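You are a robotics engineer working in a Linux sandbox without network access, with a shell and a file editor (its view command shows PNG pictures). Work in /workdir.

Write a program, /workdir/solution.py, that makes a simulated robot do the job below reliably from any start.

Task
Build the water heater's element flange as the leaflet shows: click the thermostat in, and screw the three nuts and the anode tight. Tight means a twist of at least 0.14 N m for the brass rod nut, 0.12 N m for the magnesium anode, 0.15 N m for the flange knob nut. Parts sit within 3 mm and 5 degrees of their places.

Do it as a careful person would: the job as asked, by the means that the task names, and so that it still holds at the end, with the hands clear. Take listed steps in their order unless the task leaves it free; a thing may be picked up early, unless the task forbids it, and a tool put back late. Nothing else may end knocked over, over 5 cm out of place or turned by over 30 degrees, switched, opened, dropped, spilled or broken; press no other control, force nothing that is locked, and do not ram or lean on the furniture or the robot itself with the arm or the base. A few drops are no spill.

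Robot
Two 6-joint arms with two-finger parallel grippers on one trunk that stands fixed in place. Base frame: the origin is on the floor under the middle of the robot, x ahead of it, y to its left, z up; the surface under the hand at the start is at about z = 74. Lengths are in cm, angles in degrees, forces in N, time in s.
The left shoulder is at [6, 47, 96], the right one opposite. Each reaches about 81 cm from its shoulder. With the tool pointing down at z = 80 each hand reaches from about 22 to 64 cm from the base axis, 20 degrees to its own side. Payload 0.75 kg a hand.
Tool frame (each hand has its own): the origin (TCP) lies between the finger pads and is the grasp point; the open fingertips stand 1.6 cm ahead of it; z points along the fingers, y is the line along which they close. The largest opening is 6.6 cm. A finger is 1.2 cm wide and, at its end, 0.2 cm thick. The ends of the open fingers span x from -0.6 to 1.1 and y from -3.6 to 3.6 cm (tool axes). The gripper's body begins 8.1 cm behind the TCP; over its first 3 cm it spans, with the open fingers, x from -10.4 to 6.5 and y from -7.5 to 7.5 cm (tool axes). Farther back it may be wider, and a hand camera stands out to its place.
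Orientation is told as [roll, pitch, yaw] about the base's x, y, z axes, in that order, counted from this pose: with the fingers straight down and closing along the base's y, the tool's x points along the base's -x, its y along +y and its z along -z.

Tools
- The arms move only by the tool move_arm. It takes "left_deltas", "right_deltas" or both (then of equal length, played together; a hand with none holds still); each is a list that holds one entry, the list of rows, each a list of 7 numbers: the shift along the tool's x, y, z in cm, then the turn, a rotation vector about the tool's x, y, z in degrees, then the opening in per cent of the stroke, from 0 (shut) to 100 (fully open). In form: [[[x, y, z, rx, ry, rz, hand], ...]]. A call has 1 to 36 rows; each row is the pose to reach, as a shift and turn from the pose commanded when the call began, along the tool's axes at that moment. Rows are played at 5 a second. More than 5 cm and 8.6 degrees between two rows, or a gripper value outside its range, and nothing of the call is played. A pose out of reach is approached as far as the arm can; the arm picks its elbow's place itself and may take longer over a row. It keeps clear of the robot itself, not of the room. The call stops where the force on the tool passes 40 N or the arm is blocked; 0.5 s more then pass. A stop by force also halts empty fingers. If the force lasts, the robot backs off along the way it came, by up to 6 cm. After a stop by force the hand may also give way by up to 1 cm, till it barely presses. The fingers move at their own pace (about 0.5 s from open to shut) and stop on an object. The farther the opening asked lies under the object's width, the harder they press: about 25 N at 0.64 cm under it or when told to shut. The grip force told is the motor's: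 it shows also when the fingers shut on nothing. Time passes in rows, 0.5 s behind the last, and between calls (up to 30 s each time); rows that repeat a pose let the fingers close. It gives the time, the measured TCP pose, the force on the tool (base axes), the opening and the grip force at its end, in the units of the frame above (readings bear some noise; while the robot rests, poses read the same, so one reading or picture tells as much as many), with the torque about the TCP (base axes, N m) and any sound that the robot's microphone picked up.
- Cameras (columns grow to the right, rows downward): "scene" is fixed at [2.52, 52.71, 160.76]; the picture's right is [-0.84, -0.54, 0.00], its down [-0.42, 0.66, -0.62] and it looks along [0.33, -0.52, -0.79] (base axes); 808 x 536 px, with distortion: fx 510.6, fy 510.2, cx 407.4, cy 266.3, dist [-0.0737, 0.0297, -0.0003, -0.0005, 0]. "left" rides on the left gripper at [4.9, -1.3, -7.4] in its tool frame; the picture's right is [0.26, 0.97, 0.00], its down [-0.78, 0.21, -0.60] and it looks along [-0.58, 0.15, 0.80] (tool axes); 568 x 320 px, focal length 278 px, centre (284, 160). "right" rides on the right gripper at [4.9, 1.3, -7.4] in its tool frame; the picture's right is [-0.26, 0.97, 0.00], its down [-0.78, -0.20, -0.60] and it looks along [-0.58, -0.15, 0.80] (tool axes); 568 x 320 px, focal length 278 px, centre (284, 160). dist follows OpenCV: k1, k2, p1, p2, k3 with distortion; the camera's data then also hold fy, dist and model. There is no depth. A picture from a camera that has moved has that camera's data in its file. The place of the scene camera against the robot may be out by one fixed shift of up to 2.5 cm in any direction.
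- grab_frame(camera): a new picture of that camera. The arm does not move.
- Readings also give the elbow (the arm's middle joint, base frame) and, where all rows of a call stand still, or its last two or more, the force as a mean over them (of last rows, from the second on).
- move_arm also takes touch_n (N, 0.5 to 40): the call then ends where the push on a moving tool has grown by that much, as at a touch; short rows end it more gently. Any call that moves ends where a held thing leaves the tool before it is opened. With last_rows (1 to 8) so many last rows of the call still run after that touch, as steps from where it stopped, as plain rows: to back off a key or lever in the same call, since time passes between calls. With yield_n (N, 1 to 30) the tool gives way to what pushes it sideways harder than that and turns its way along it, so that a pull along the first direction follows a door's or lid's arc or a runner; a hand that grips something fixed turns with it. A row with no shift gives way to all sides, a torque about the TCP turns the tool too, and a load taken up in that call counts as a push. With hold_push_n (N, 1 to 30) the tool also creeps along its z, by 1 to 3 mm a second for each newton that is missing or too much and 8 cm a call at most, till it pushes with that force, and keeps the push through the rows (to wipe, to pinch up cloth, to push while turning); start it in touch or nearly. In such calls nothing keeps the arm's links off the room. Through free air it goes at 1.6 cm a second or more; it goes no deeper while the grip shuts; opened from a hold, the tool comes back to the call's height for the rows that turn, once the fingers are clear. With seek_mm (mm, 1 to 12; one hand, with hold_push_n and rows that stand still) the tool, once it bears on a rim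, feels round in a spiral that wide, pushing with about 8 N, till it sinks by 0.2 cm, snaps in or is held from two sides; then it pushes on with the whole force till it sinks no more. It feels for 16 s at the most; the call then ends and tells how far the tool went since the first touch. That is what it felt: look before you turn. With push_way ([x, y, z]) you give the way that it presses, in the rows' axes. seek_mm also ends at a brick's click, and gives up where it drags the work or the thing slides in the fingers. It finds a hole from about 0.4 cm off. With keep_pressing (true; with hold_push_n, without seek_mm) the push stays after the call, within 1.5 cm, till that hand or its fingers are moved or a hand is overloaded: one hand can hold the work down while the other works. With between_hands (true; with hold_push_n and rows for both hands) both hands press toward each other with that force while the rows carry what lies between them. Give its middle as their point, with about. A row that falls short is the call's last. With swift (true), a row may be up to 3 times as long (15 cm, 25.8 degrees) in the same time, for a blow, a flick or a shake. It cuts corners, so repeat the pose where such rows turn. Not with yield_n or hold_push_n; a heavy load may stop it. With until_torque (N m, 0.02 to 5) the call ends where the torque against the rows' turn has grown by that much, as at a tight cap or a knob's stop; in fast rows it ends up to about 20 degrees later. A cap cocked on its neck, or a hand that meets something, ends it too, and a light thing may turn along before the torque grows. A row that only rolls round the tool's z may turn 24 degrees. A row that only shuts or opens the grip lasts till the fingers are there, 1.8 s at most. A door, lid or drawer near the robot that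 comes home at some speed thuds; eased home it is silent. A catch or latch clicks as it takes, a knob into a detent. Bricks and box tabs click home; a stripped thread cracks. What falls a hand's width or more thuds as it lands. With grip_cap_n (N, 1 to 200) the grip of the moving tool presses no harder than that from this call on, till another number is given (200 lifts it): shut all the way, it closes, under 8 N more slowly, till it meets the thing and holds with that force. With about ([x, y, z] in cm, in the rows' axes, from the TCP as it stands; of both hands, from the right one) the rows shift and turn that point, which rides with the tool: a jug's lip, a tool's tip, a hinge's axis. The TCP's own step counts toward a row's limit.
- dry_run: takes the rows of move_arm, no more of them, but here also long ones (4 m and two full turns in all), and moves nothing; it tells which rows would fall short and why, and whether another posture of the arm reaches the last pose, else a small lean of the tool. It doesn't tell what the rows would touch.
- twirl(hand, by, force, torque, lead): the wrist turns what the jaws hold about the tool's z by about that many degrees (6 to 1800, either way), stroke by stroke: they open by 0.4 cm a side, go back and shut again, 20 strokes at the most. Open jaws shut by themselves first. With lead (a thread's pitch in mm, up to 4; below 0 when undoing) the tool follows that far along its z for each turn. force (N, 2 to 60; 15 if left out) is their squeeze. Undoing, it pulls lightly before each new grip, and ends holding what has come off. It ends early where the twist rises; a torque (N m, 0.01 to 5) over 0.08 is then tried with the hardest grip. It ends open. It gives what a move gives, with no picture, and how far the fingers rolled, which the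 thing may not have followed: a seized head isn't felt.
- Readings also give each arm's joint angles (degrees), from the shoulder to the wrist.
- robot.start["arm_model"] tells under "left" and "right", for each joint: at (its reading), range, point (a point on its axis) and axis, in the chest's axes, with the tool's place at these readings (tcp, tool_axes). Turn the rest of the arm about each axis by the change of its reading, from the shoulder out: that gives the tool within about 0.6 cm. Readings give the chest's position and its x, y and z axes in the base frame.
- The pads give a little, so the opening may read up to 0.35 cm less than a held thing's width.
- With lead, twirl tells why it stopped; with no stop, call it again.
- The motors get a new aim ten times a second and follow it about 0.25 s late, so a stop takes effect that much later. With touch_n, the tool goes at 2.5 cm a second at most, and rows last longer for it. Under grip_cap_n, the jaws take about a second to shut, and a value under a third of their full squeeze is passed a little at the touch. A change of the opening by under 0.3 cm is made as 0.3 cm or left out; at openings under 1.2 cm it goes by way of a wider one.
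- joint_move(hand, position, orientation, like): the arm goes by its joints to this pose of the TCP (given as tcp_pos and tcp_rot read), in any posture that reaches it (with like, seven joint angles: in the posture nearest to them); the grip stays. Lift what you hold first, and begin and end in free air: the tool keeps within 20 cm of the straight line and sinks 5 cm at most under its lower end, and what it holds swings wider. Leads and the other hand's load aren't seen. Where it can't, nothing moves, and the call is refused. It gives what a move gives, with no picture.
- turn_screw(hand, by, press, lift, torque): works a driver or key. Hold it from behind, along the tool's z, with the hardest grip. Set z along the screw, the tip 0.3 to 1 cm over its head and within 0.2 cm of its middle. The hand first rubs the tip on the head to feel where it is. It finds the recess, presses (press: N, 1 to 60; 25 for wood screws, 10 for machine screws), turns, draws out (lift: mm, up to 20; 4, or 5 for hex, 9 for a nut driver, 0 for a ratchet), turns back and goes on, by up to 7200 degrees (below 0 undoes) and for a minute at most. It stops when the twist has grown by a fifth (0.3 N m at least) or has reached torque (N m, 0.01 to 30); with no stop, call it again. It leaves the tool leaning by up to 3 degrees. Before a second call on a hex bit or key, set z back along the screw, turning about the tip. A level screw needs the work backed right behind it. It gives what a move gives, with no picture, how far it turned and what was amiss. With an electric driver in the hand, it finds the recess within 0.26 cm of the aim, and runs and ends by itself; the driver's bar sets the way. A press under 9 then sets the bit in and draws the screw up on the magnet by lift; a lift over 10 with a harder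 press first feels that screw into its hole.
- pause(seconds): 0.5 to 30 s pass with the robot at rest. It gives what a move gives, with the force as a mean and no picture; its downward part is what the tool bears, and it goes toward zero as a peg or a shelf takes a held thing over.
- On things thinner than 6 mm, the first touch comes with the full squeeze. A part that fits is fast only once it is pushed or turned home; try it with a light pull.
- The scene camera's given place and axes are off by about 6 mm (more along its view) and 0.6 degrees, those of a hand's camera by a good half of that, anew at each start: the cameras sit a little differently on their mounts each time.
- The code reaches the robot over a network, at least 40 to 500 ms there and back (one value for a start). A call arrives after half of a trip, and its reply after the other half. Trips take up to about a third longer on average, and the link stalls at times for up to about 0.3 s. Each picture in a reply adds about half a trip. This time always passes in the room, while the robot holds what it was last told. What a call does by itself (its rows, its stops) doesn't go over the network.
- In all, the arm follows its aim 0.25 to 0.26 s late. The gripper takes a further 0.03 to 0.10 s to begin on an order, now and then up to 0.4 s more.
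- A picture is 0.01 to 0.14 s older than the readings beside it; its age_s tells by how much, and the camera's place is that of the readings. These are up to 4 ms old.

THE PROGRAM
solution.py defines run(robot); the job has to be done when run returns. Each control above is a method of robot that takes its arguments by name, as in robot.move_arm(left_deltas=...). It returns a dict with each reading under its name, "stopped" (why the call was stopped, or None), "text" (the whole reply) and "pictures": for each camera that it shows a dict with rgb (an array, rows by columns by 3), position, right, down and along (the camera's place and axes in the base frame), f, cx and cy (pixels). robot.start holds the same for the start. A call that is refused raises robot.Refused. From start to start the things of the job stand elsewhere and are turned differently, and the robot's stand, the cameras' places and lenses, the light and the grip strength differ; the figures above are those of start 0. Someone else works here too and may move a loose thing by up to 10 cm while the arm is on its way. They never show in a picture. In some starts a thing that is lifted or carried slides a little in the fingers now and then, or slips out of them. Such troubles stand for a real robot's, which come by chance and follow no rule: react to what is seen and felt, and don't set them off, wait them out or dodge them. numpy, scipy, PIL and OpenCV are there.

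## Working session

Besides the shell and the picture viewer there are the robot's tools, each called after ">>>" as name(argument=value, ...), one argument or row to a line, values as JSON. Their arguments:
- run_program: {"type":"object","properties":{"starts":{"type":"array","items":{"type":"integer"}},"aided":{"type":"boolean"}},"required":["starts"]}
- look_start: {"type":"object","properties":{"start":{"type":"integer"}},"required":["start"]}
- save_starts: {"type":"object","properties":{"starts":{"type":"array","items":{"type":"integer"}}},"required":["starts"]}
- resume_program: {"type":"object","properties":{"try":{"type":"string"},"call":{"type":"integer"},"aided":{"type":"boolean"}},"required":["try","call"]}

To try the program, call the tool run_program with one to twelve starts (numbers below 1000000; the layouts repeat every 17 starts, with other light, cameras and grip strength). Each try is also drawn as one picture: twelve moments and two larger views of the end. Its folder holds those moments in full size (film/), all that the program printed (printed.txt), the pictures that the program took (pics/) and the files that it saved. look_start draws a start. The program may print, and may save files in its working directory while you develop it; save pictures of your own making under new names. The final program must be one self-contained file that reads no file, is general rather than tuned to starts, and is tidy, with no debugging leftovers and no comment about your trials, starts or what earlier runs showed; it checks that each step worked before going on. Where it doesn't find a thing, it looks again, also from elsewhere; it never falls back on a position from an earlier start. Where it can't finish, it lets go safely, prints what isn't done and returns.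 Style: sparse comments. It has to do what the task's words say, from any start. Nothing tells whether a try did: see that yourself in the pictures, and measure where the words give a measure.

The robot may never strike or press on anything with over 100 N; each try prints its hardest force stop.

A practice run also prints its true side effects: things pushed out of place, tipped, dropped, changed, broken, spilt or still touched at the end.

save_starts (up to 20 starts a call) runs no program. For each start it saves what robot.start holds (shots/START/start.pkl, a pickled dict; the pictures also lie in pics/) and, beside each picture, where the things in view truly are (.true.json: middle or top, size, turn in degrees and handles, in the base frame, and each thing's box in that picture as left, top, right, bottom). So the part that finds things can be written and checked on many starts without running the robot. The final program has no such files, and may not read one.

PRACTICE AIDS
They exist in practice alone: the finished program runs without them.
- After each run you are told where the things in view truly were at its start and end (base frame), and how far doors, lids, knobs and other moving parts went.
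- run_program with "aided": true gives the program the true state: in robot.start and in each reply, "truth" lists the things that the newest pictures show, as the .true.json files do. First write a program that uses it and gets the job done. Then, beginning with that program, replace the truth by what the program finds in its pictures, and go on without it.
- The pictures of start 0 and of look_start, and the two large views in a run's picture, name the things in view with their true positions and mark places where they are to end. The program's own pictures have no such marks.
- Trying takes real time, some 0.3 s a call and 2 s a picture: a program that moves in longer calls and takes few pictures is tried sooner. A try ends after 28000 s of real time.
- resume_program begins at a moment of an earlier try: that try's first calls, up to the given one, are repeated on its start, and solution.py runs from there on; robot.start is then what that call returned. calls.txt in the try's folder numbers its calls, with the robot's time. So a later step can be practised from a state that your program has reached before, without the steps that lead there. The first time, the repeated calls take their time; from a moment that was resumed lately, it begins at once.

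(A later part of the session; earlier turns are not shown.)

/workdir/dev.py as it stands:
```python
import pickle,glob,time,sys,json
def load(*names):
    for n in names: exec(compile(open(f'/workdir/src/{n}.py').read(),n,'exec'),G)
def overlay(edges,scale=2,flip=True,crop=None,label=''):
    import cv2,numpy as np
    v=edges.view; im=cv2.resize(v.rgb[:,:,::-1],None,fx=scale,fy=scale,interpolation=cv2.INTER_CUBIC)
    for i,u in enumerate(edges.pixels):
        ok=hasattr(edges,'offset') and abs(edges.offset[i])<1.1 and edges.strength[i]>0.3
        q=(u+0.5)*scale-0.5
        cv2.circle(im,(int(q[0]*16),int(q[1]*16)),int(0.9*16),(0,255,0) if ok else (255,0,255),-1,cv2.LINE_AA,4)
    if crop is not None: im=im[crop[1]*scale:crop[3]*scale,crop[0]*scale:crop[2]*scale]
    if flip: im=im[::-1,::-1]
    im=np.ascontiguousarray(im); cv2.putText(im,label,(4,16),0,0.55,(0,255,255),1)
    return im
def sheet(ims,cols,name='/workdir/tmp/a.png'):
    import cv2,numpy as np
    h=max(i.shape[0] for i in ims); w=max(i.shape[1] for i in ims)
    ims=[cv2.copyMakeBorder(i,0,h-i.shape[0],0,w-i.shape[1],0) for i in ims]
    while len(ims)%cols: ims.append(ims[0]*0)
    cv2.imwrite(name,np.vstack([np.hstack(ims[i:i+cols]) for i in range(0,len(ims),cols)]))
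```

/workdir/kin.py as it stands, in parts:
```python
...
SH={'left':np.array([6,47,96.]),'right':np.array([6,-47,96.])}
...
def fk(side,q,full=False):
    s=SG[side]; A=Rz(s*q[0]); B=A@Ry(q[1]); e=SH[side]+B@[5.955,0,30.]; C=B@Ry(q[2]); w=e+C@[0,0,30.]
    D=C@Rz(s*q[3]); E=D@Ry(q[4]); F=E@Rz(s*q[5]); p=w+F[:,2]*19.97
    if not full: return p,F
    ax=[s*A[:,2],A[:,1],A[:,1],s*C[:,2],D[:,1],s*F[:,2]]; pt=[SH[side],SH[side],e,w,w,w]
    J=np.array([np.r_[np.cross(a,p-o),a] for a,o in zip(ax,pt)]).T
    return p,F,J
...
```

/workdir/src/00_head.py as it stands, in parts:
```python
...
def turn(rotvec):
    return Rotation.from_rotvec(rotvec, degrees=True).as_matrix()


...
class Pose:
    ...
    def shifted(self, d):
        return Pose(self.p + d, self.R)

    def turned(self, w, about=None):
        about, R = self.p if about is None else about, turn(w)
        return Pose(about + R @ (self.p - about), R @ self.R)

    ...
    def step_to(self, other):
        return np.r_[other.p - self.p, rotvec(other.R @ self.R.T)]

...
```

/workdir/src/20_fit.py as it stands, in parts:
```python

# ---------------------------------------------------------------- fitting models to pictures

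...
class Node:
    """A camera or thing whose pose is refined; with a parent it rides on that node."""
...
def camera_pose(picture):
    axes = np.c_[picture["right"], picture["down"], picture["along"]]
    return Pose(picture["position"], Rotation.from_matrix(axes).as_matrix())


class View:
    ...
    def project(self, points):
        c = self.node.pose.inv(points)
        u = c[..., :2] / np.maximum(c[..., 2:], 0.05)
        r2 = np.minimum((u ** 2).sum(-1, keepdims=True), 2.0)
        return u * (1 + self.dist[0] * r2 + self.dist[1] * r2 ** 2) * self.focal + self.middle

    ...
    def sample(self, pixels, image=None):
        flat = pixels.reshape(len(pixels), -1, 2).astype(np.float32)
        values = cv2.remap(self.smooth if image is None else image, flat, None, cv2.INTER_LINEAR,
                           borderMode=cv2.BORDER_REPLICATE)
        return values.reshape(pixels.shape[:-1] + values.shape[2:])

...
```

```bash
cd /workdir; cat > an6.py <<'EOF'
exec(open('an5.py').read().split('print(np.array')[0])
for st in (0,1,4):
  for s in SIDES:
    E=[d for d in D if d['st']==st and d['side']==s]; qm=np.mean([d['q'] for d in E],0)
    for name in ('gain','link','gain+link+flex'):
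      def model(x,d):
        dq=x[:6].copy()
        if 'gain' in name: dq+=x[12:18]*(d['q']-qm)/100
        if 'flex' in name: dq+=x[18:24]*d['g']*0.1
        p,R=kin.fk(s,d['q']+dq); P=Pose(p,R)@d['mount']@Pose(x[6:9],turn(x[9:12]))
        if 'link' in name: P=P.turned(x[27:30]*0.3,kin.SH[s]).shifted(x[24:27]*0.3)
        return P
      def res(x): return np.r_[np.concatenate([d['W']@model(x,d).step_to(d['T']) for d in E]),x[6:9]/0.4,x[9:12]/0.4,x[12:]/1.0]
      r=least_squares(res,np.zeros(30),loss='soft_l1'); e=np.array([model(r.x,d).step_to(d['T']) for d in E])
      print(st,s,name.ljust(14),'%.0f'%r.cost,'dq',r.x[:6],'gain',r.x[12:18],'fl',r.x[19:23],'base',r.x[24:]*.3,'rms',e.std(0))
    if st==4 and s=='left':
      for d,k in zip(E,e): print(d['j'],d['q'],k,'%.2f'%d['sup'][1])
EOF
time python3 an6.py
```

```text
0 left gain           55 dq [-1.84 -0.84  1.35  4.39 -0.61 -1.11] gain [0.48 0.9  0.22 0.21 0.01 0.2 ] fl [0. 0. 0. 0.] base [0. 0. 0. 0. 0. 0.] rms [0.06 0.04 0.09 0.11 0.18 0.09]
0 left link           43 dq [-1.56 -0.15  0.82  4.45 -0.63 -0.83] gain [-0. -0. -0.  0.  0. -0.] fl [-0. -0.  0. -0.] base [ 0.    0.3   0.08  0.14 -0.39  0.  ] rms [0.03 0.02 0.05 0.09 0.11 0.06]
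0 left gain+link+flex 30 dq [-1.58 -0.38  0.77  4.42 -0.59 -0.83] gain [ 0.23  0.48  0.45  0.   -0.02  0.1 ] fl [ 0.2  -0.12 -2.6   0.19] base [-0.05  0.39  0.26  0.22 -0.28  0.  ] rms [0.03 0.02 0.04 0.07 0.09 0.06]
0 right gain           37 dq [ 1.15  0.31 -0.28 -2.73 -0.67  0.74] gain [-0.23  0.11  0.02 -0.27 -0.17 -0.  ] fl [0. 0. 0. 0.] base [0. 0. 0. 0. 0. 0.] rms [0.04 0.04 0.04 0.07 0.08 0.06]
0 right link           39 dq [ 0.88  0.01 -0.34 -2.71 -0.54  0.46] gain [ 0. -0.  0.  0.  0.  0.] fl [-0. -0. -0. -0.] base [-0.21  0.15 -0.21 -0.21  0.12 -0.  ] rms [0.04 0.03 0.04 0.08 0.12 0.06]
0 right gain+link+flex 28 dq [ 0.92  0.47 -0.61 -2.75 -0.61  0.5 ] gain [-0.1   0.42  0.17 -0.26 -0.19 -0.01] fl [-0.26  0.4  -0.06  0.44] base [-0.25  0.07  0.03 -0.08  0.13 -0.  ] rms [0.03 0.03 0.04 0.06 0.07 0.07]
1 left gain           98 dq [-1.94 -1.28  1.48  6.14 -1.7   0.92] gain [ 1.08 -0.11 -0.83 -0.25 -0.49  0.64] fl [0. 0. 0. 0.] base [0. 0. 0. 0. 0. 0.] rms [0.07 0.07 0.1  0.07 0.18 0.16]
1 left link           36 dq [-2.12 -0.17 -0.17  6.02 -1.43  0.73] gain [ 0.  0. -0.  0. -0.  0.] fl [-0.  0. -0.  0.] base [-0.65  0.42  0.09 -0.29  0.3   0.  ] rms [0.03 0.03 0.04 0.07 0.09 0.07]
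1 left gain+link+flex 32 dq [-2.12 -0.16 -0.06  6.02 -1.44  0.75] gain [-0.01 -0.04  0.05  0.13  0.03  0.09] fl [-0.02 -0.69 -0.49 -0.2 ] base [-0.68  0.47  0.29 -0.12  0.46  0.  ] rms [0.03 0.04 0.04 0.06 0.09 0.08]
1 right gain           36 dq [ 0.68  0.73 -0.84 -2.24  0.63  2.71] gain [-0.    0.24  0.48  0.01  0.07 -0.02] fl [0. 0. 0. 0.] base [0. 0. 0. 0. 0. 0.] rms [0.02 0.03 0.07 0.07 0.12 0.04]
1 right link           33 dq [ 0.7   0.11 -0.3  -2.28  0.58  2.74] gain [-0. -0.  0. -0. -0. -0.] fl [ 0. -0.  0.  0.] base [ 0.18  0.18 -0.23 -0.14  0.15 -0.  ] rms [0.03 0.03 0.07 0.08 0.13 0.04]
1 right gain+link+flex 28 dq [ 0.7   0.14 -0.54 -2.28  0.63  2.73] gain [0.01 0.34 0.38 0.07 0.07 0.03] fl [-0.05  0.11 -0.11 -0.75] base [ 0.12  0.11 -0.07 -0.31  0.27 -0.  ] rms [0.03 0.02 0.07 0.07 0.12 0.04]
4 left gain           336 dq [-0.28  0.18  0.18 -0.47  0.46 -3.09] gain [1.22 0.62 0.56 0.28 0.23 0.41] fl [0. 0. 0. 0.] base [0. 0. 0. 0. 0. 0.] rms [0.11 0.08 0.06 0.33 0.34 0.17]
4 left link           328 dq [ 0.14 -0.04  0.32 -0.42  0.36 -2.5 ] gain [-0.  0.  0. -0.  0.  0.] fl [ 0. -0. -0. -0.] base [ 0.51  0.05  0.26  0.47 -0.1  -0.  ] rms [0.08 0.06 0.05 0.29 0.32 0.17]
4 left gain+link+flex 315 dq [ 0.14 -0.16  0.88 -0.43  0.25 -2.39] gain [ 1.07  0.3  -0.32  0.55 -0.22  0.58] fl [-0.45  0.17 -1.91 -0.43] base [ 0.64 -0.03  0.17  0.51 -0.15 -0.  ] rms [0.06 0.06 0.05 0.3  0.31 0.14]
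0 [ 36.23  44.64  61.29  11.28  61.8  -42.36] [-0.   -0.04 -0.03  0.04  0.02  0.02] 0.88
0 [ 39.11  33.84 104.26  49.69  18.04 -69.72] [-0.09 -0.08  0.03  0.02  0.64 -0.17] 0.83
0 [ 36.1   17.09 102.2   16.4   44.76 -41.39] [-0.07  0.01  0.05  0.1   0.13 -0.11] 0.88
0 [ 59.48  40.43  69.1  -17.39  53.07  46.59] [-0.03  0.06  0.01 -0.03 -0.05 -0.09] 0.92
0 [ 37.76  29.55  88.48  10.43  46.62 -31.14] [-0.06 -0.05 -0.    0.05  0.09 -0.03] 0.90
1 [ 37.69  29.69  88.33  11.21  47.21 -31.63] [-0.02 -0.04 -0.    0.08  0.09 -0.05] 0.91
2 [ 37.92  28.29  89.01  10.64  46.32 -31.13] [-0.07 -0.06  0.01  0.06  0.1  -0.  ] 0.89
0 [ 41.28  17.14 119.92  20.63  15.91 -29.09] [-0.11 -0.02  0.11  0.1   0.4  -0.17] 0.90
0 [48.72 47.79 57.78 -1.03 65.18  7.36] [-0.01  0.04  0.01 -0.09 -0.02 -0.01] 0.92
0 [ 38.94  42.09  54.27   3.1   81.05 -35.7 ] [ 0.01  0.01  0.02 -0.03  0.01  0.13] 0.89
0 [ 37.99  53.35  42.02   6.06  79.8  -50.15] [-0.01 -0.06  0.02  0.1  -0.04  0.15] 0.88
0 [54.58 40.43 72.01 -9.67 54.06 33.48] [-0.03  0.01 -0.   -0.07 -0.01 -0.11] 0.91
1 [54.55 39.92 71.68 -9.69 54.12 33.53] [-0.04  0.03  0.   -0.06 -0.02 -0.08] 0.91
2 [ 54.3   40.65  72.31 -10.44  53.92  33.93] [-0.03  0.03  0.01 -0.1   0.02 -0.13] 0.91
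0 [ 42.    23.37  98.25   9.45  41.2  -25.69] [-0.06 -0.03  0.01  0.07  0.05 -0.02] 0.89
0 [ 64.61  25.53 109.51 -43.72  23.8   70.57] [-0.   -0.09  0.07  0.18  0.    0.18] 0.90
0 [ 74.67  47.65  59.25 -35.73  67.81  87.08] [-0.02  0.11  0.12  0.    0.06 -0.03] 0.90
0 [ 59.87  28.02  99.14 -28.04  31.73  51.65] [-0.01 -0.01  0.05  0.07  0.08  0.03] 0.91
0 [ 52.81  23.86 117.53 -70.67   5.91  79.47] [ 0.   -0.05  0.03  0.12  0.03  0.08] 0.91
1 [  57.65   25.82  117.9  -108.87   13.28  125.1 ] [ 0.01 -0.02  0.04  0.04 -0.13  0.06] 0.90
2 [  57.91   27.25  117.56 -108.48   14.16  124.72] [ 0.04 -0.04  0.11  0.12  0.04  0.1 ] 0.88
0 [  48.43   27.15  114.7  -130.88    0.99  132.31] [ 0.03  0.04 -0.08 -0.1  -0.08 -0.09] 0.91
0 [  48.44   27.13  114.59 -125.5     0.89  126.78] [ 0.05  0.05 -0.06 -0.11 -0.05 -0.12] 0.91
0 [  48.44   27.12  114.59 -129.7     0.95  130.98] [ 0.03  0.05 -0.09 -0.09 -0.11 -0.06] 0.91
0 [ 31.86  16.76 123.75  63.87  17.34 -87.12] [ 0.09 -0.    0.02  0.29 -0.49  0.36] 0.86
0 [ 43.28  20.03 111.39   8.84  19.68  -5.02] [ 0.13 -0.16  0.04 -0.68 -0.76 -0.09] 0.87
1 [ 43.05  20.2  110.03   9.74  20.6   -5.93] [ 0.15 -0.16  0.01 -0.71 -0.79 -0.08] 0.89
2 [ 38.29  20.57 106.32  19.11  29.76 -22.23] [ 0.14 -0.14 -0.02 -0.5  -0.92  0.12] 0.86
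0 [  20.46   34.12  103.5    72.3    40.26 -125.9 ] [ 0.09 -0.06 -0.06  0.8  -0.15  0.3 ] 0.73
0 [  32.96   26.56  116.35   96.55   17.61 -109.94] [0.03 0.05 0.   0.77 0.05 0.3 ] 0.83
4 right gain           41 dq [-0.01  0.56 -0.97 -0.75  2.05  2.18] gain [ 0.18  0.76  0.91 -0.45  0.12 -0.47] fl [0. 0. 0. 0.] base [0. 0. 0. 0. 0. 0.] rms [0.03 0.05 0.06 0.09 0.13 0.09]
4 right link           29 dq [ 0.21  0.29 -0.17 -0.74  1.77  2.64] gain [-0.  0. -0. -0. -0.  0.] fl [ 0. -0. -0.  0.] base [ 0.59  0.11 -0.12 -0.08 -0.1   0.  ] rms [0.03 0.03 0.06 0.07 0.15 0.06]
4 right gain+link+flex 20 dq [ 0.23  0.14 -0.22 -0.8   1.85  2.61] gain [ 0.22  0.33  0.42 -0.26 -0.02 -0.03] fl [ 0.18 -0.26  0.24  0.04] base [ 0.44  0.11  0.09 -0.05  0.02  0.  ] rms [0.03 0.03 0.05 0.06 0.11 0.06]
real	0m24.564s
user	0m24.740s
sys	0m0.024s
```

```bash
cd /workdir
python3 - <<'EOF'
import dev; from dev import *; dev.G=globals(); load('00_head','20_fit')
np.set_printoptions(precision=1,suppress=True)
ims=[]
for s,z in ((3,83.3),(4,83.3),(1,74),(4,74)):
    P=pickle.load(open(f'shots/{s}/start.pkl','rb'))['pictures']['scene']; v=View(P,Node(camera_pose(P)))
    xs=np.arange(95,-15,-0.25); ys=np.arange(80,-80,-0.25); X,Y=np.meshgrid(xs,ys,indexing='ij')
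    im=v.sample(v.project(np.dstack([X,Y,X*0+z])),v.rgb)[:,:,::-1].copy()
    im=cv2.convertScaleAbs(im,alpha=1.5)
    for x in range(-10,95,10): cv2.line(im,(0,(95-x)*4),(640,(95-x)*4),(0,255,0),1); cv2.putText(im,str(x),(0,(95-x)*4),0,0.4,(0,0,255))
    for y in (-60,-47,0,47,60): cv2.line(im,((80-y)*4,0),((80-y)*4,440),(0,255,0),1)
    ims.append(im)
sheet(ims,2)
EOF
```

```text
(no output)
```

View /workdir/tmp/a.png

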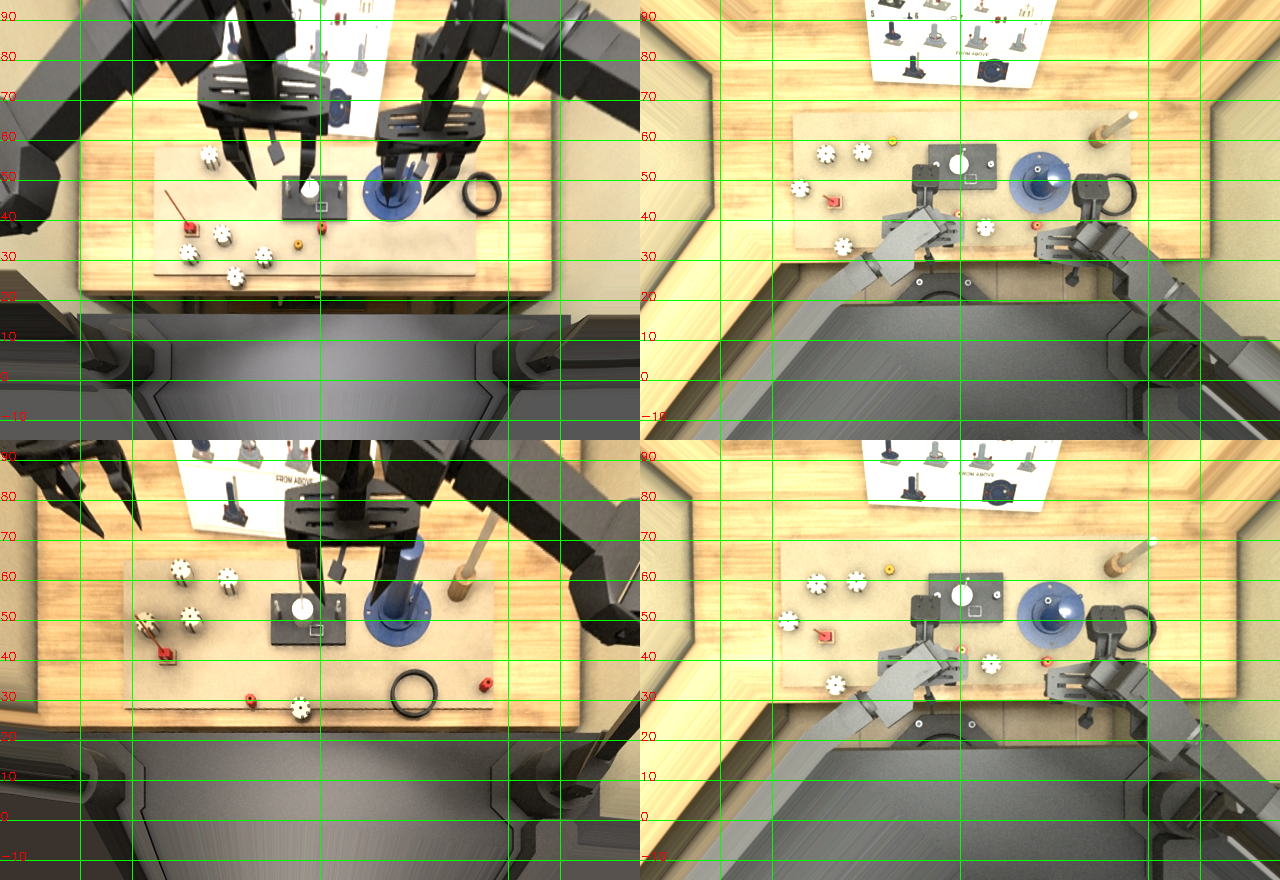

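```bash
cd /workdir && ls -la && ls runs && cat src/00_head.py && cat src/20_fit.py
```

```text
total 96
drwxr-xr-x  8 agent agent 4096 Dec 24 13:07 .
drwxr-xr-x 22 root  root  4096 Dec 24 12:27 ..
-rw-r--r--  1 agent agent  579 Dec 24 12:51 an1.py
-rw-r--r--  1 agent agent 1674 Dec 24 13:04 an2.py
-rw-r--r--  1 agent agent 1462 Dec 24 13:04 an3.py
-rw-r--r--  1 agent agent 1169 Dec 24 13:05 an4.py
-rw-r--r--  1 agent agent 2119 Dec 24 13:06 an5.py
-rw-r--r--  1 agent agent 1031 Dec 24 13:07 an6.py
-rw-r--r--  1 agent agent 1440 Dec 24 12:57 col0.py
-rw-r--r--  1 agent agent 1161 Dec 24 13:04 dev.py
-rw-r--r--  1 agent agent 1526 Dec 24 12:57 exp1.py
-rw-r--r--  1 agent agent 2596 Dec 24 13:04 geo.py
-rw-r--r--  1 agent agent 1848 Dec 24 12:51 kin.py
-rw-r--r--  1 agent agent 2156 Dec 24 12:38 lib0.py
-rw-r--r--  1 agent agent  674 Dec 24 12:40 mont.py
drwxr-xr-x  2 agent agent 4096 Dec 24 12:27 pics
drwxr-xr-x 10 agent agent 4096 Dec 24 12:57 runs
drwxr-xr-x 19 agent agent 4096 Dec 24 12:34 shots
-rw-r--r--  1 agent agent 5122 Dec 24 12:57 solution.py
drwxr-xr-x  2 agent agent 4096 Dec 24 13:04 src
drwxr-xr-x  3 agent agent 4096 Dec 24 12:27 start0
drwxr-xr-x  2 agent agent 4096 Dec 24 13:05 tmp
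002_start1
003_start6
004_start6
005_start0
006_start0
007_start0
007_start1
007_start4
"""Assembles the water heater's element flange in the order of its leaflet.

Lengths are in cm and angles in degrees. The arms are soft and their readings are
off by millimetres and degrees, so every part is steered by fitting its model to
the edges seen in the hand cameras.
"""
import itertools

import cv2
import numpy as np
from scipy.spatial import ConvexHull
from scipy.spatial.transform import Rotation

UP = np.array([0.0, 0.0, 1.0])
SIDES = ("left", "right")


def vec(*values):
    return np.array(values, float)


def unit(v):
    return v / np.maximum(np.linalg.norm(v, axis=-1, keepdims=True), 1e-9)


def turn(rotvec):
    return Rotation.from_rotvec(rotvec, degrees=True).as_matrix()


def rotvec(R):
    return Rotation.from_matrix(R).as_rotvec(degrees=True)


def rot_z(angle):
    c, s = np.cos(np.radians(angle)), np.sin(np.radians(angle))
    return np.array([[c, -s, 0], [s, c, 0], [0, 0, 1.0]])


def rot_y(angle):
    c, s = np.cos(np.radians(angle)), np.sin(np.radians(angle))
    return np.array([[c, 0, s], [0, 1.0, 0], [-s, 0, c]])


def wrap(angle, period=360.0):
    return (angle + period / 2) % period - period / 2


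def bearing(v):
    return np.degrees(np.arctan2(v[1], v[0]))


class Pose:
    def __init__(self, p=(0, 0, 0), R=None):
        self.p = np.array(p, float)
        self.R = np.eye(3) if R is None else np.array(R, float)

    def __matmul__(self, other):
        return Pose(self.p + self.R @ other.p, self.R @ other.R)

    def __call__(self, points):
        return np.asarray(points, float) @ self.R.T + self.p

    @property
    def inv(self):
        return Pose(-self.R.T @ self.p, self.R.T)

    @property
    def yaw(self):
        return bearing([self.R[0, 0] + self.R[1, 1], self.R[1, 0] - self.R[0, 1]])

    @property
    def lean(self):
        return np.degrees(np.arccos(np.clip(self.R[2, 2], -1, 1)))

    def shifted(self, d):
        return Pose(self.p + d, self.R)

    def turned(self, w, about=None):
        about, R = self.p if about is None else about, turn(w)
        return Pose(about + R @ (self.p - about), R @ self.R)

    def nudged(self, step):
        return Pose(self.p + step[:3], turn(step[3:]) @ self.R)

    def step_to(self, other):
        return np.r_[other.p - self.p, rotvec(other.R @ self.R.T)]

    def toward(self, other, share):
        return self.nudged(self.step_to(other) * share)


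# ---------------------------------------------------------------- fitting models to pictures

# Colour mixes that rise toward the inside of a thing; "any" takes every edge.
TONES = {"dark": (-0.33, -0.34, -0.33), "light": (0.33, 0.34, 0.33), "red": (0.9, -1.1, 0.0),
         "blue": (-0.7, -0.3, 1.25), "brass": (0.7, 0.5, -1.6), "any": None}


class Solid:
    """An upright cylinder (r), box (r a pair) or regular prism (sides) of a model."""

    def __init__(self, x, y, z0, z1, r, tone="any", rims="top bottom side", sides=0, phase=0.0, hole=False):
        self.centre, self.z0, self.z1, self.r = vec(x, y), z0, z1, r
        self.tone, self.rims, self.hole = tone, rims.split(), hole
        self.round = np.isscalar(r) and not sides
        if np.isscalar(r):
            a = np.radians(phase) + np.arange(sides or 20) * 2 * np.pi / (sides or 20)
            self.corners = self.centre + r * np.c_[np.cos(a), np.sin(a)]
        else:
            self.corners = self.centre + vec(*r) * [(1, 1), (-1, 1), (-1, -1), (1, -1)]
        run = np.roll(self.corners, -1, 0) - self.corners
        self.normals = unit(np.c_[run[:, 1], -run[:, 0], 0 * run[:, 0]])
        reach = (self.normals[:, :2] * self.corners).sum(1)
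        self.planes = np.r_[np.c_[self.normals, 0.03 - reach], [[0, 0, 1, 0.03 - z1], [0, 0, -1, z0 + 0.03]]]

    def outline(self, eye, gap):
        """Rows of point, tangent, outward direction and rim number of the outline seen from eye."""
        if self.round:
            n = int(np.clip(2 * np.pi * self.r / gap, 10, 120))
            a = np.arange(n) * 2 * np.pi / n
            out = np.c_[np.cos(a), np.sin(a), 0 * a]
            ring = self.centre + self.r * out[:, :2]
            to_eye = eye[:2] - self.centre
            half = np.arccos(min(1.0, self.r / max(np.linalg.norm(to_eye), 1e-6)))
            a = np.arctan2(to_eye[1], to_eye[0]) + vec(-half, half) if half else vec()
            post_out = np.c_[np.cos(a), np.sin(a), 0 * a]
            posts = self.centre + self.r * post_out[:, :2]
        else:
            ring, out = [], []
            for a, b, normal in zip(self.corners, np.roll(self.corners, -1, 0), self.normals):
                n = max(1, int(np.linalg.norm(b - a) / gap))
                ring += list(a + (b - a) * (np.arange(n)[:, None] + 1) / (n + 1))
                out += [normal] * n
            ring, out = np.array(ring), np.array(out)
            facing = ((eye[:2] - self.corners) * self.normals[:, :2]).sum(1) > 0
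            edge = facing != np.roll(facing, 1)
            posts, post_out = self.corners[edge], unit(self.normals + np.roll(self.normals, 1, 0))[edge]
        front = ((eye[:2] - ring) * out[:, :2]).sum(1) > 0
        along = np.cross(UP, out)
        parts = [np.zeros((0, 10))]
        for number, name, z, up in ((0, "top", self.z1, 1), (1, "bottom", self.z0, -1)):
            face_seen = (eye[2] - z) * up > 0
            if self.hole:
                use, outward = np.full(len(ring), face_seen), out
            else:
                use, outward = front != face_seen, out + up * UP
                if name == "top" and "face" in self.rims and face_seen:
                    use, outward = use | front, out
            if name in self.rims:
                parts.append(np.c_[ring, np.full(len(ring), z), along, outward, np.full(len(ring), number)][use])
        if "side" in self.rims and not self.hole:
            n = max(1, int((self.z1 - self.z0) / gap))
            z = self.z0 + (self.z1 - self.z0) * (np.arange(n) + 1) / (n + 1)
            for post, outward in zip(posts, post_out):
                parts.append(np.c_[np.tile(post, (n, 1)), z, np.tile(np.r_[UP, outward, 2], (n, 1))])
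        return np.concatenate(parts)


def crossed(planes, eye, points):
    """Which sight lines from eye to points pass through the convex body with these planes."""
    a = planes[:, :3] @ eye + planes[:, 3]
    slope = (points - eye) @ planes[:, :3].T
    t = -a / np.where(np.abs(slope) < 1e-9, 1e-9, slope)
    enter = np.where(slope <= -1e-9, t, 0).max(1)
    leave = np.where(slope > -1e-9, t, 1).min(1)
    return np.maximum(enter, 0) < np.minimum(leave, 1)


class Node:
    """A camera or thing whose pose is refined; with a parent it rides on that node."""

    def __init__(self, pose, sigma=None, parent=None, solids=(), screens=()):
        self.local, self.parent, self.solids = pose, parent, solids
        self.prior = pose
        self.info = self.cov = None
        if sigma is not None:
            sigma = np.asarray(sigma, float)
            self.info = np.linalg.inv(sigma) if sigma.ndim == 2 else np.diag(sigma ** -2.0)
        self.screens = [s.planes for s in solids if not s.hole] + list(screens)

    @property
    def pose(self):
        return self.parent.pose @ self.local if self.parent else self.local

    @property
    def chain(self):
        return ([self] if self.info is not None else []) + (self.parent.chain if self.parent else [])

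    def local_of(self, pose):
        return self.parent.pose.inv @ pose if self.parent else pose

    def nudge(self, step):
        self.local = self.local_of(self.pose.nudged(step))

    def strain(self):
        return (self.parent.pose @ self.prior if self.parent else self.prior).step_to(self.pose)


def camera_pose(picture):
    axes = np.c_[picture["right"], picture["down"], picture["along"]]
    return Pose(picture["position"], Rotation.from_matrix(axes).as_matrix())


class View:
    def __init__(self, picture, node):
        self.node, self.rgb = node, np.asarray(picture["rgb"])
        self.focal = vec(picture["f"], picture.get("fy", picture["f"]))
        self.middle = vec(picture["cx"], picture["cy"]) - 0.5
        self.dist = np.asarray(picture.get("dist", np.zeros(5)), float)
        self.size = vec(*self.rgb.shape[1::-1])
        smooth = cv2.GaussianBlur(self.rgb.astype(np.float32), (0, 0), 0.7)
        self.smooth = smooth * (130.0 / max(np.percentile(smooth[::4, ::4, 1], 70), 40.0))

    def project(self, points):
        c = self.node.pose.inv(points)
        u = c[..., :2] / np.maximum(c[..., 2:], 0.05)
        r2 = np.minimum((u ** 2).sum(-1, keepdims=True), 2.0)
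        return u * (1 + self.dist[0] * r2 + self.dist[1] * r2 ** 2) * self.focal + self.middle

    def ray(self, pixels):
        u = d = (np.asarray(pixels, float) - self.middle) / self.focal
        for _ in range(5):
            r2 = (u ** 2).sum(-1, keepdims=True)
            u = d / (1 + self.dist[0] * r2 + self.dist[1] * r2 ** 2)
        return unit(np.concatenate([u, np.ones_like(u[..., :1])], -1)) @ self.node.pose.R.T

    def on_level(self, pixels, z):
        ray, eye = self.ray(pixels), self.node.pose.p
        return eye + ray * (z - eye[2]) / np.minimum(ray[..., 2:], -0.02)

    def sample(self, pixels, image=None):
        flat = pixels.reshape(len(pixels), -1, 2).astype(np.float32)
        values = cv2.remap(self.smooth if image is None else image, flat, None, cv2.INTER_LINEAR,
                           borderMode=cv2.BORDER_REPLICATE)
        return values.reshape(pixels.shape[:-1] + values.shape[2:])

    def sees(self, points, nodes, border=4):
        pixels, pose = self.project(points), self.node.pose
        seen = ((pixels > border) & (pixels < self.size - 1 - border)).all(1) & (pose.inv(points)[:, 2] > 1)
        for node in nodes:
            if node.screens and seen.any():
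                back = node.pose.inv
                eye, local = back(pose.p), back(points[seen])
                seen[seen] = ~np.any([crossed(planes, eye, local) for planes in node.screens], 0)
        return seen


class Edges:
    """The model edges that one view should show."""

    def __init__(self, view, things, screens, spacing=4.0):
        eye, rows = view.node.pose.p, [np.zeros((0, 13))]
        for i, thing in enumerate(things):
            pose = thing.pose
            local_eye = pose.inv(eye)
            for j, solid in enumerate(thing.solids):
                if solid.rims:
                    far = np.linalg.norm(local_eye - np.r_[solid.centre, np.clip(local_eye[2], solid.z0, solid.z1)])
                    o = solid.outline(local_eye, max(far, 6.0) * spacing / view.focal[0])
                    labels = np.tile([i, j, list(TONES).index(solid.tone)], (len(o), 1))
                    rows.append(np.c_[pose(o[:, :3]), o[:, 3:6] @ pose.R.T, o[:, 6:9] @ pose.R.T, o[:, 9], labels])
        rows = np.concatenate(rows)
        rows = rows[view.sees(rows[:, :3], list(things) + list(screens))]
        self.view, self.things, self.points, self.outward = view, things, rows[:, :3], rows[:, 6:9]
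        self.rim, self.thing, self.solid, self.tone = rows[:, 9:].T.astype(int)
        self.pixels = view.project(self.points)
        self.along = unit(view.project(self.points + 0.01 * rows[:, 3:6]) - self.pixels)
        normal = self.along[:, ::-1] * [1, -1]
        side = ((view.project(self.points + 0.01 * self.outward) - self.pixels) * normal).sum(1)
        self.normal = normal * np.where(side < 0, -1, 1)[:, None]

    def response(self, drop):
        """Edge strength from the fall in colour toward the outside, per sample and its tone."""
        strength = np.linalg.norm(drop, axis=-1) * 0.58
        for number, mix in enumerate(TONES.values()):
            if mix:
                strength[self.tone == number] = drop[self.tone == number] @ np.float32(mix)
        return strength

    def match(self, reach):
        """Finds the best edge within reach pixels along each normal."""
        self.offset = self.strength = np.zeros(len(self.pixels))
        if not len(self.pixels):
            return self
        s = np.arange(-reach - 1.5, reach + 1.75, 0.5)
        line = self.pixels[:, None] + self.normal[:, None] * s[:, None]
        profile = sum(self.view.sample(line + self.along[:, None] * t) for t in (-1.3, 0, 1.3)) / 3
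        r, s = self.response(profile[:, :-2] - profile[:, 2:]), s[1:-1]
        peak = (r[:, 1:-1] >= r[:, :-2]) & (r[:, 1:-1] > r[:, 2:]) & (r[:, 1:-1] > 0)
        value = np.where(peak, r[:, 1:-1] / (np.abs(r[:, 1:-1]) + 6) * np.exp(-(s[1:-1] / (reach + 0.5)) ** 2), 0)
        k, i = value.argmax(1) + 1, np.arange(len(r))
        a, b, c = r[i, k - 1], r[i, k], r[i, k + 1]
        self.offset = s[k] + 0.5 * np.clip(0.5 * (c - a) / np.maximum(2 * b - a - c, 1e-6), -0.5, 0.5)
        self.strength = np.where(value.max(1) > 0, b * b / (b * b + 16), 0)
        return self

    def jacobian(self, nodes):
        """How each sample moves along its normal with the shift and turn of each node."""
        grad = np.stack([((self.view.project(self.points + 0.002 * e) - self.pixels) * self.normal).sum(1) / 0.002
                         for e in np.eye(3)], 1)
        J = np.zeros((len(grad), 6 * len(nodes)))
        for k, node in enumerate(nodes):
            sign = vec(*[node in thing.chain for thing in self.things])[self.thing] - (node in self.view.node.chain)
            lever = np.radians(np.cross(self.points - node.pose.p, grad))
            J[:, 6 * k:6 * k + 6] = np.c_[grad, lever] * sign[:, None]
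        return J

    def support(self, thing):
        """Count and share of the thing's samples that lie on an edge."""
        mine = self.thing == self.things.index(thing)
        hits = (self.strength * (np.abs(self.offset) < 1.1))[mine].sum()
        return hits, hits / max(mine.sum(), 1)

    def best_shift(self, reach, rolls=(0,), mask=None):
        """The shift and roll of the samples in the picture that puts most of them on edges."""
        view, use = self.view, np.ones(len(self.pixels), bool) if mask is None else mask
        if use.sum() < 6:
            return np.zeros(2), 0.0, 0.0
        soft = cv2.GaussianBlur(view.smooth, (0, 0), 1.0)
        gx, gy = cv2.Sobel(soft, -1, 1, 0, scale=0.125), cv2.Sobel(soft, -1, 0, 1, scale=0.125)
        steps = np.arange(-reach, reach + 0.1, 2.0 if reach > 14 else 1.0)
        shifts = np.stack(np.meshgrid(steps, steps), -1).reshape(-1, 2)
        centre, best = self.pixels[use].mean(0), (-1.0, None, None)
        for roll in rolls:
            spin = rot_z(roll)[:2, :2]
            at = ((self.pixels - centre) @ spin.T + centre)[:, None] + shifts
            normal = (self.normal @ spin.T).astype(np.float32)[:, None, None]
            dx, dy = view.sample(at, gx), view.sample(at, gy)
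            r = self.response(-dx * normal[..., 0] - dy * normal[..., 1])
            r = np.maximum(r - 0.6 * np.linalg.norm(dx * normal[..., 1] - dy * normal[..., 0], axis=-1), 0)
            score = (r / (r + 3))[use].mean(0) * (1 - 0.15 * (shifts ** 2).sum(1) / reach ** 2)
            if score.max() > best[0]:
                best = (score.max(), shifts[score.argmax()], roll)
        return best[1], best[2], best[0]


def swing_camera(view, things, screens, reach, rolls=(0,)):
    """Turns the camera so that the things' outlines fall roughly on their edges."""
    edges = Edges(view, things, screens, 7.0)
    shift, roll, score = edges.best_shift(reach, rolls)
    if score:
        centre = edges.pixels.mean(0)
        goal = (edges.pixels - centre) @ rot_z(roll)[:2, :2].T + centre + shift
        swing = Rotation.align_vectors(view.ray(edges.pixels), view.ray(goal))[0]
        view.node.nudge(np.r_[0, 0, 0, swing.as_rotvec(degrees=True)])
    return score


def refine(views, things, screens=(), reaches=(6, 4, 3, 2, 2)):
    """Moves all free nodes till the outlines lie on the pictures' edges; gives the last matches."""
    nodes = list(dict.fromkeys(n for owner in [v.node for v in views] + list(things) for n in owner.chain))
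    for reach in reaches:
        found = [Edges(view, things, screens).match(reach) for view in views]
        J = np.concatenate([e.jacobian(nodes) for e in found])
        offset, strength = np.concatenate([e.offset for e in found]), np.concatenate([e.strength for e in found])
        prior = np.zeros((J.shape[1],) * 2)
        for k, node in enumerate(nodes):
            prior[6 * k:6 * k + 6, 6 * k:6 * k + 6] = node.info
        pull, step = prior @ np.concatenate([node.strain() for node in nodes]), np.zeros(J.shape[1])
        for scale in vec(0.8, 0.5, 0.35, 0.25, 0.25) * reach:
            weight = 0.7 * strength / (1 + ((offset - J @ step) / scale) ** 2) ** 2
            H = J.T @ (J * weight[:, None]) + prior
            step = np.linalg.solve(H, J.T @ (weight * offset) - pull)
        cov = np.linalg.inv(H)
        for k in sorted(range(len(nodes)), key=lambda k: -len(nodes[k].chain)):
            nodes[k].nudge(step[6 * k:6 * k + 6])
            nodes[k].cov = cov[6 * k:6 * k + 6, 6 * k:6 * k + 6]
    return [Edges(view, things, screens).match(2) for view in views]
```

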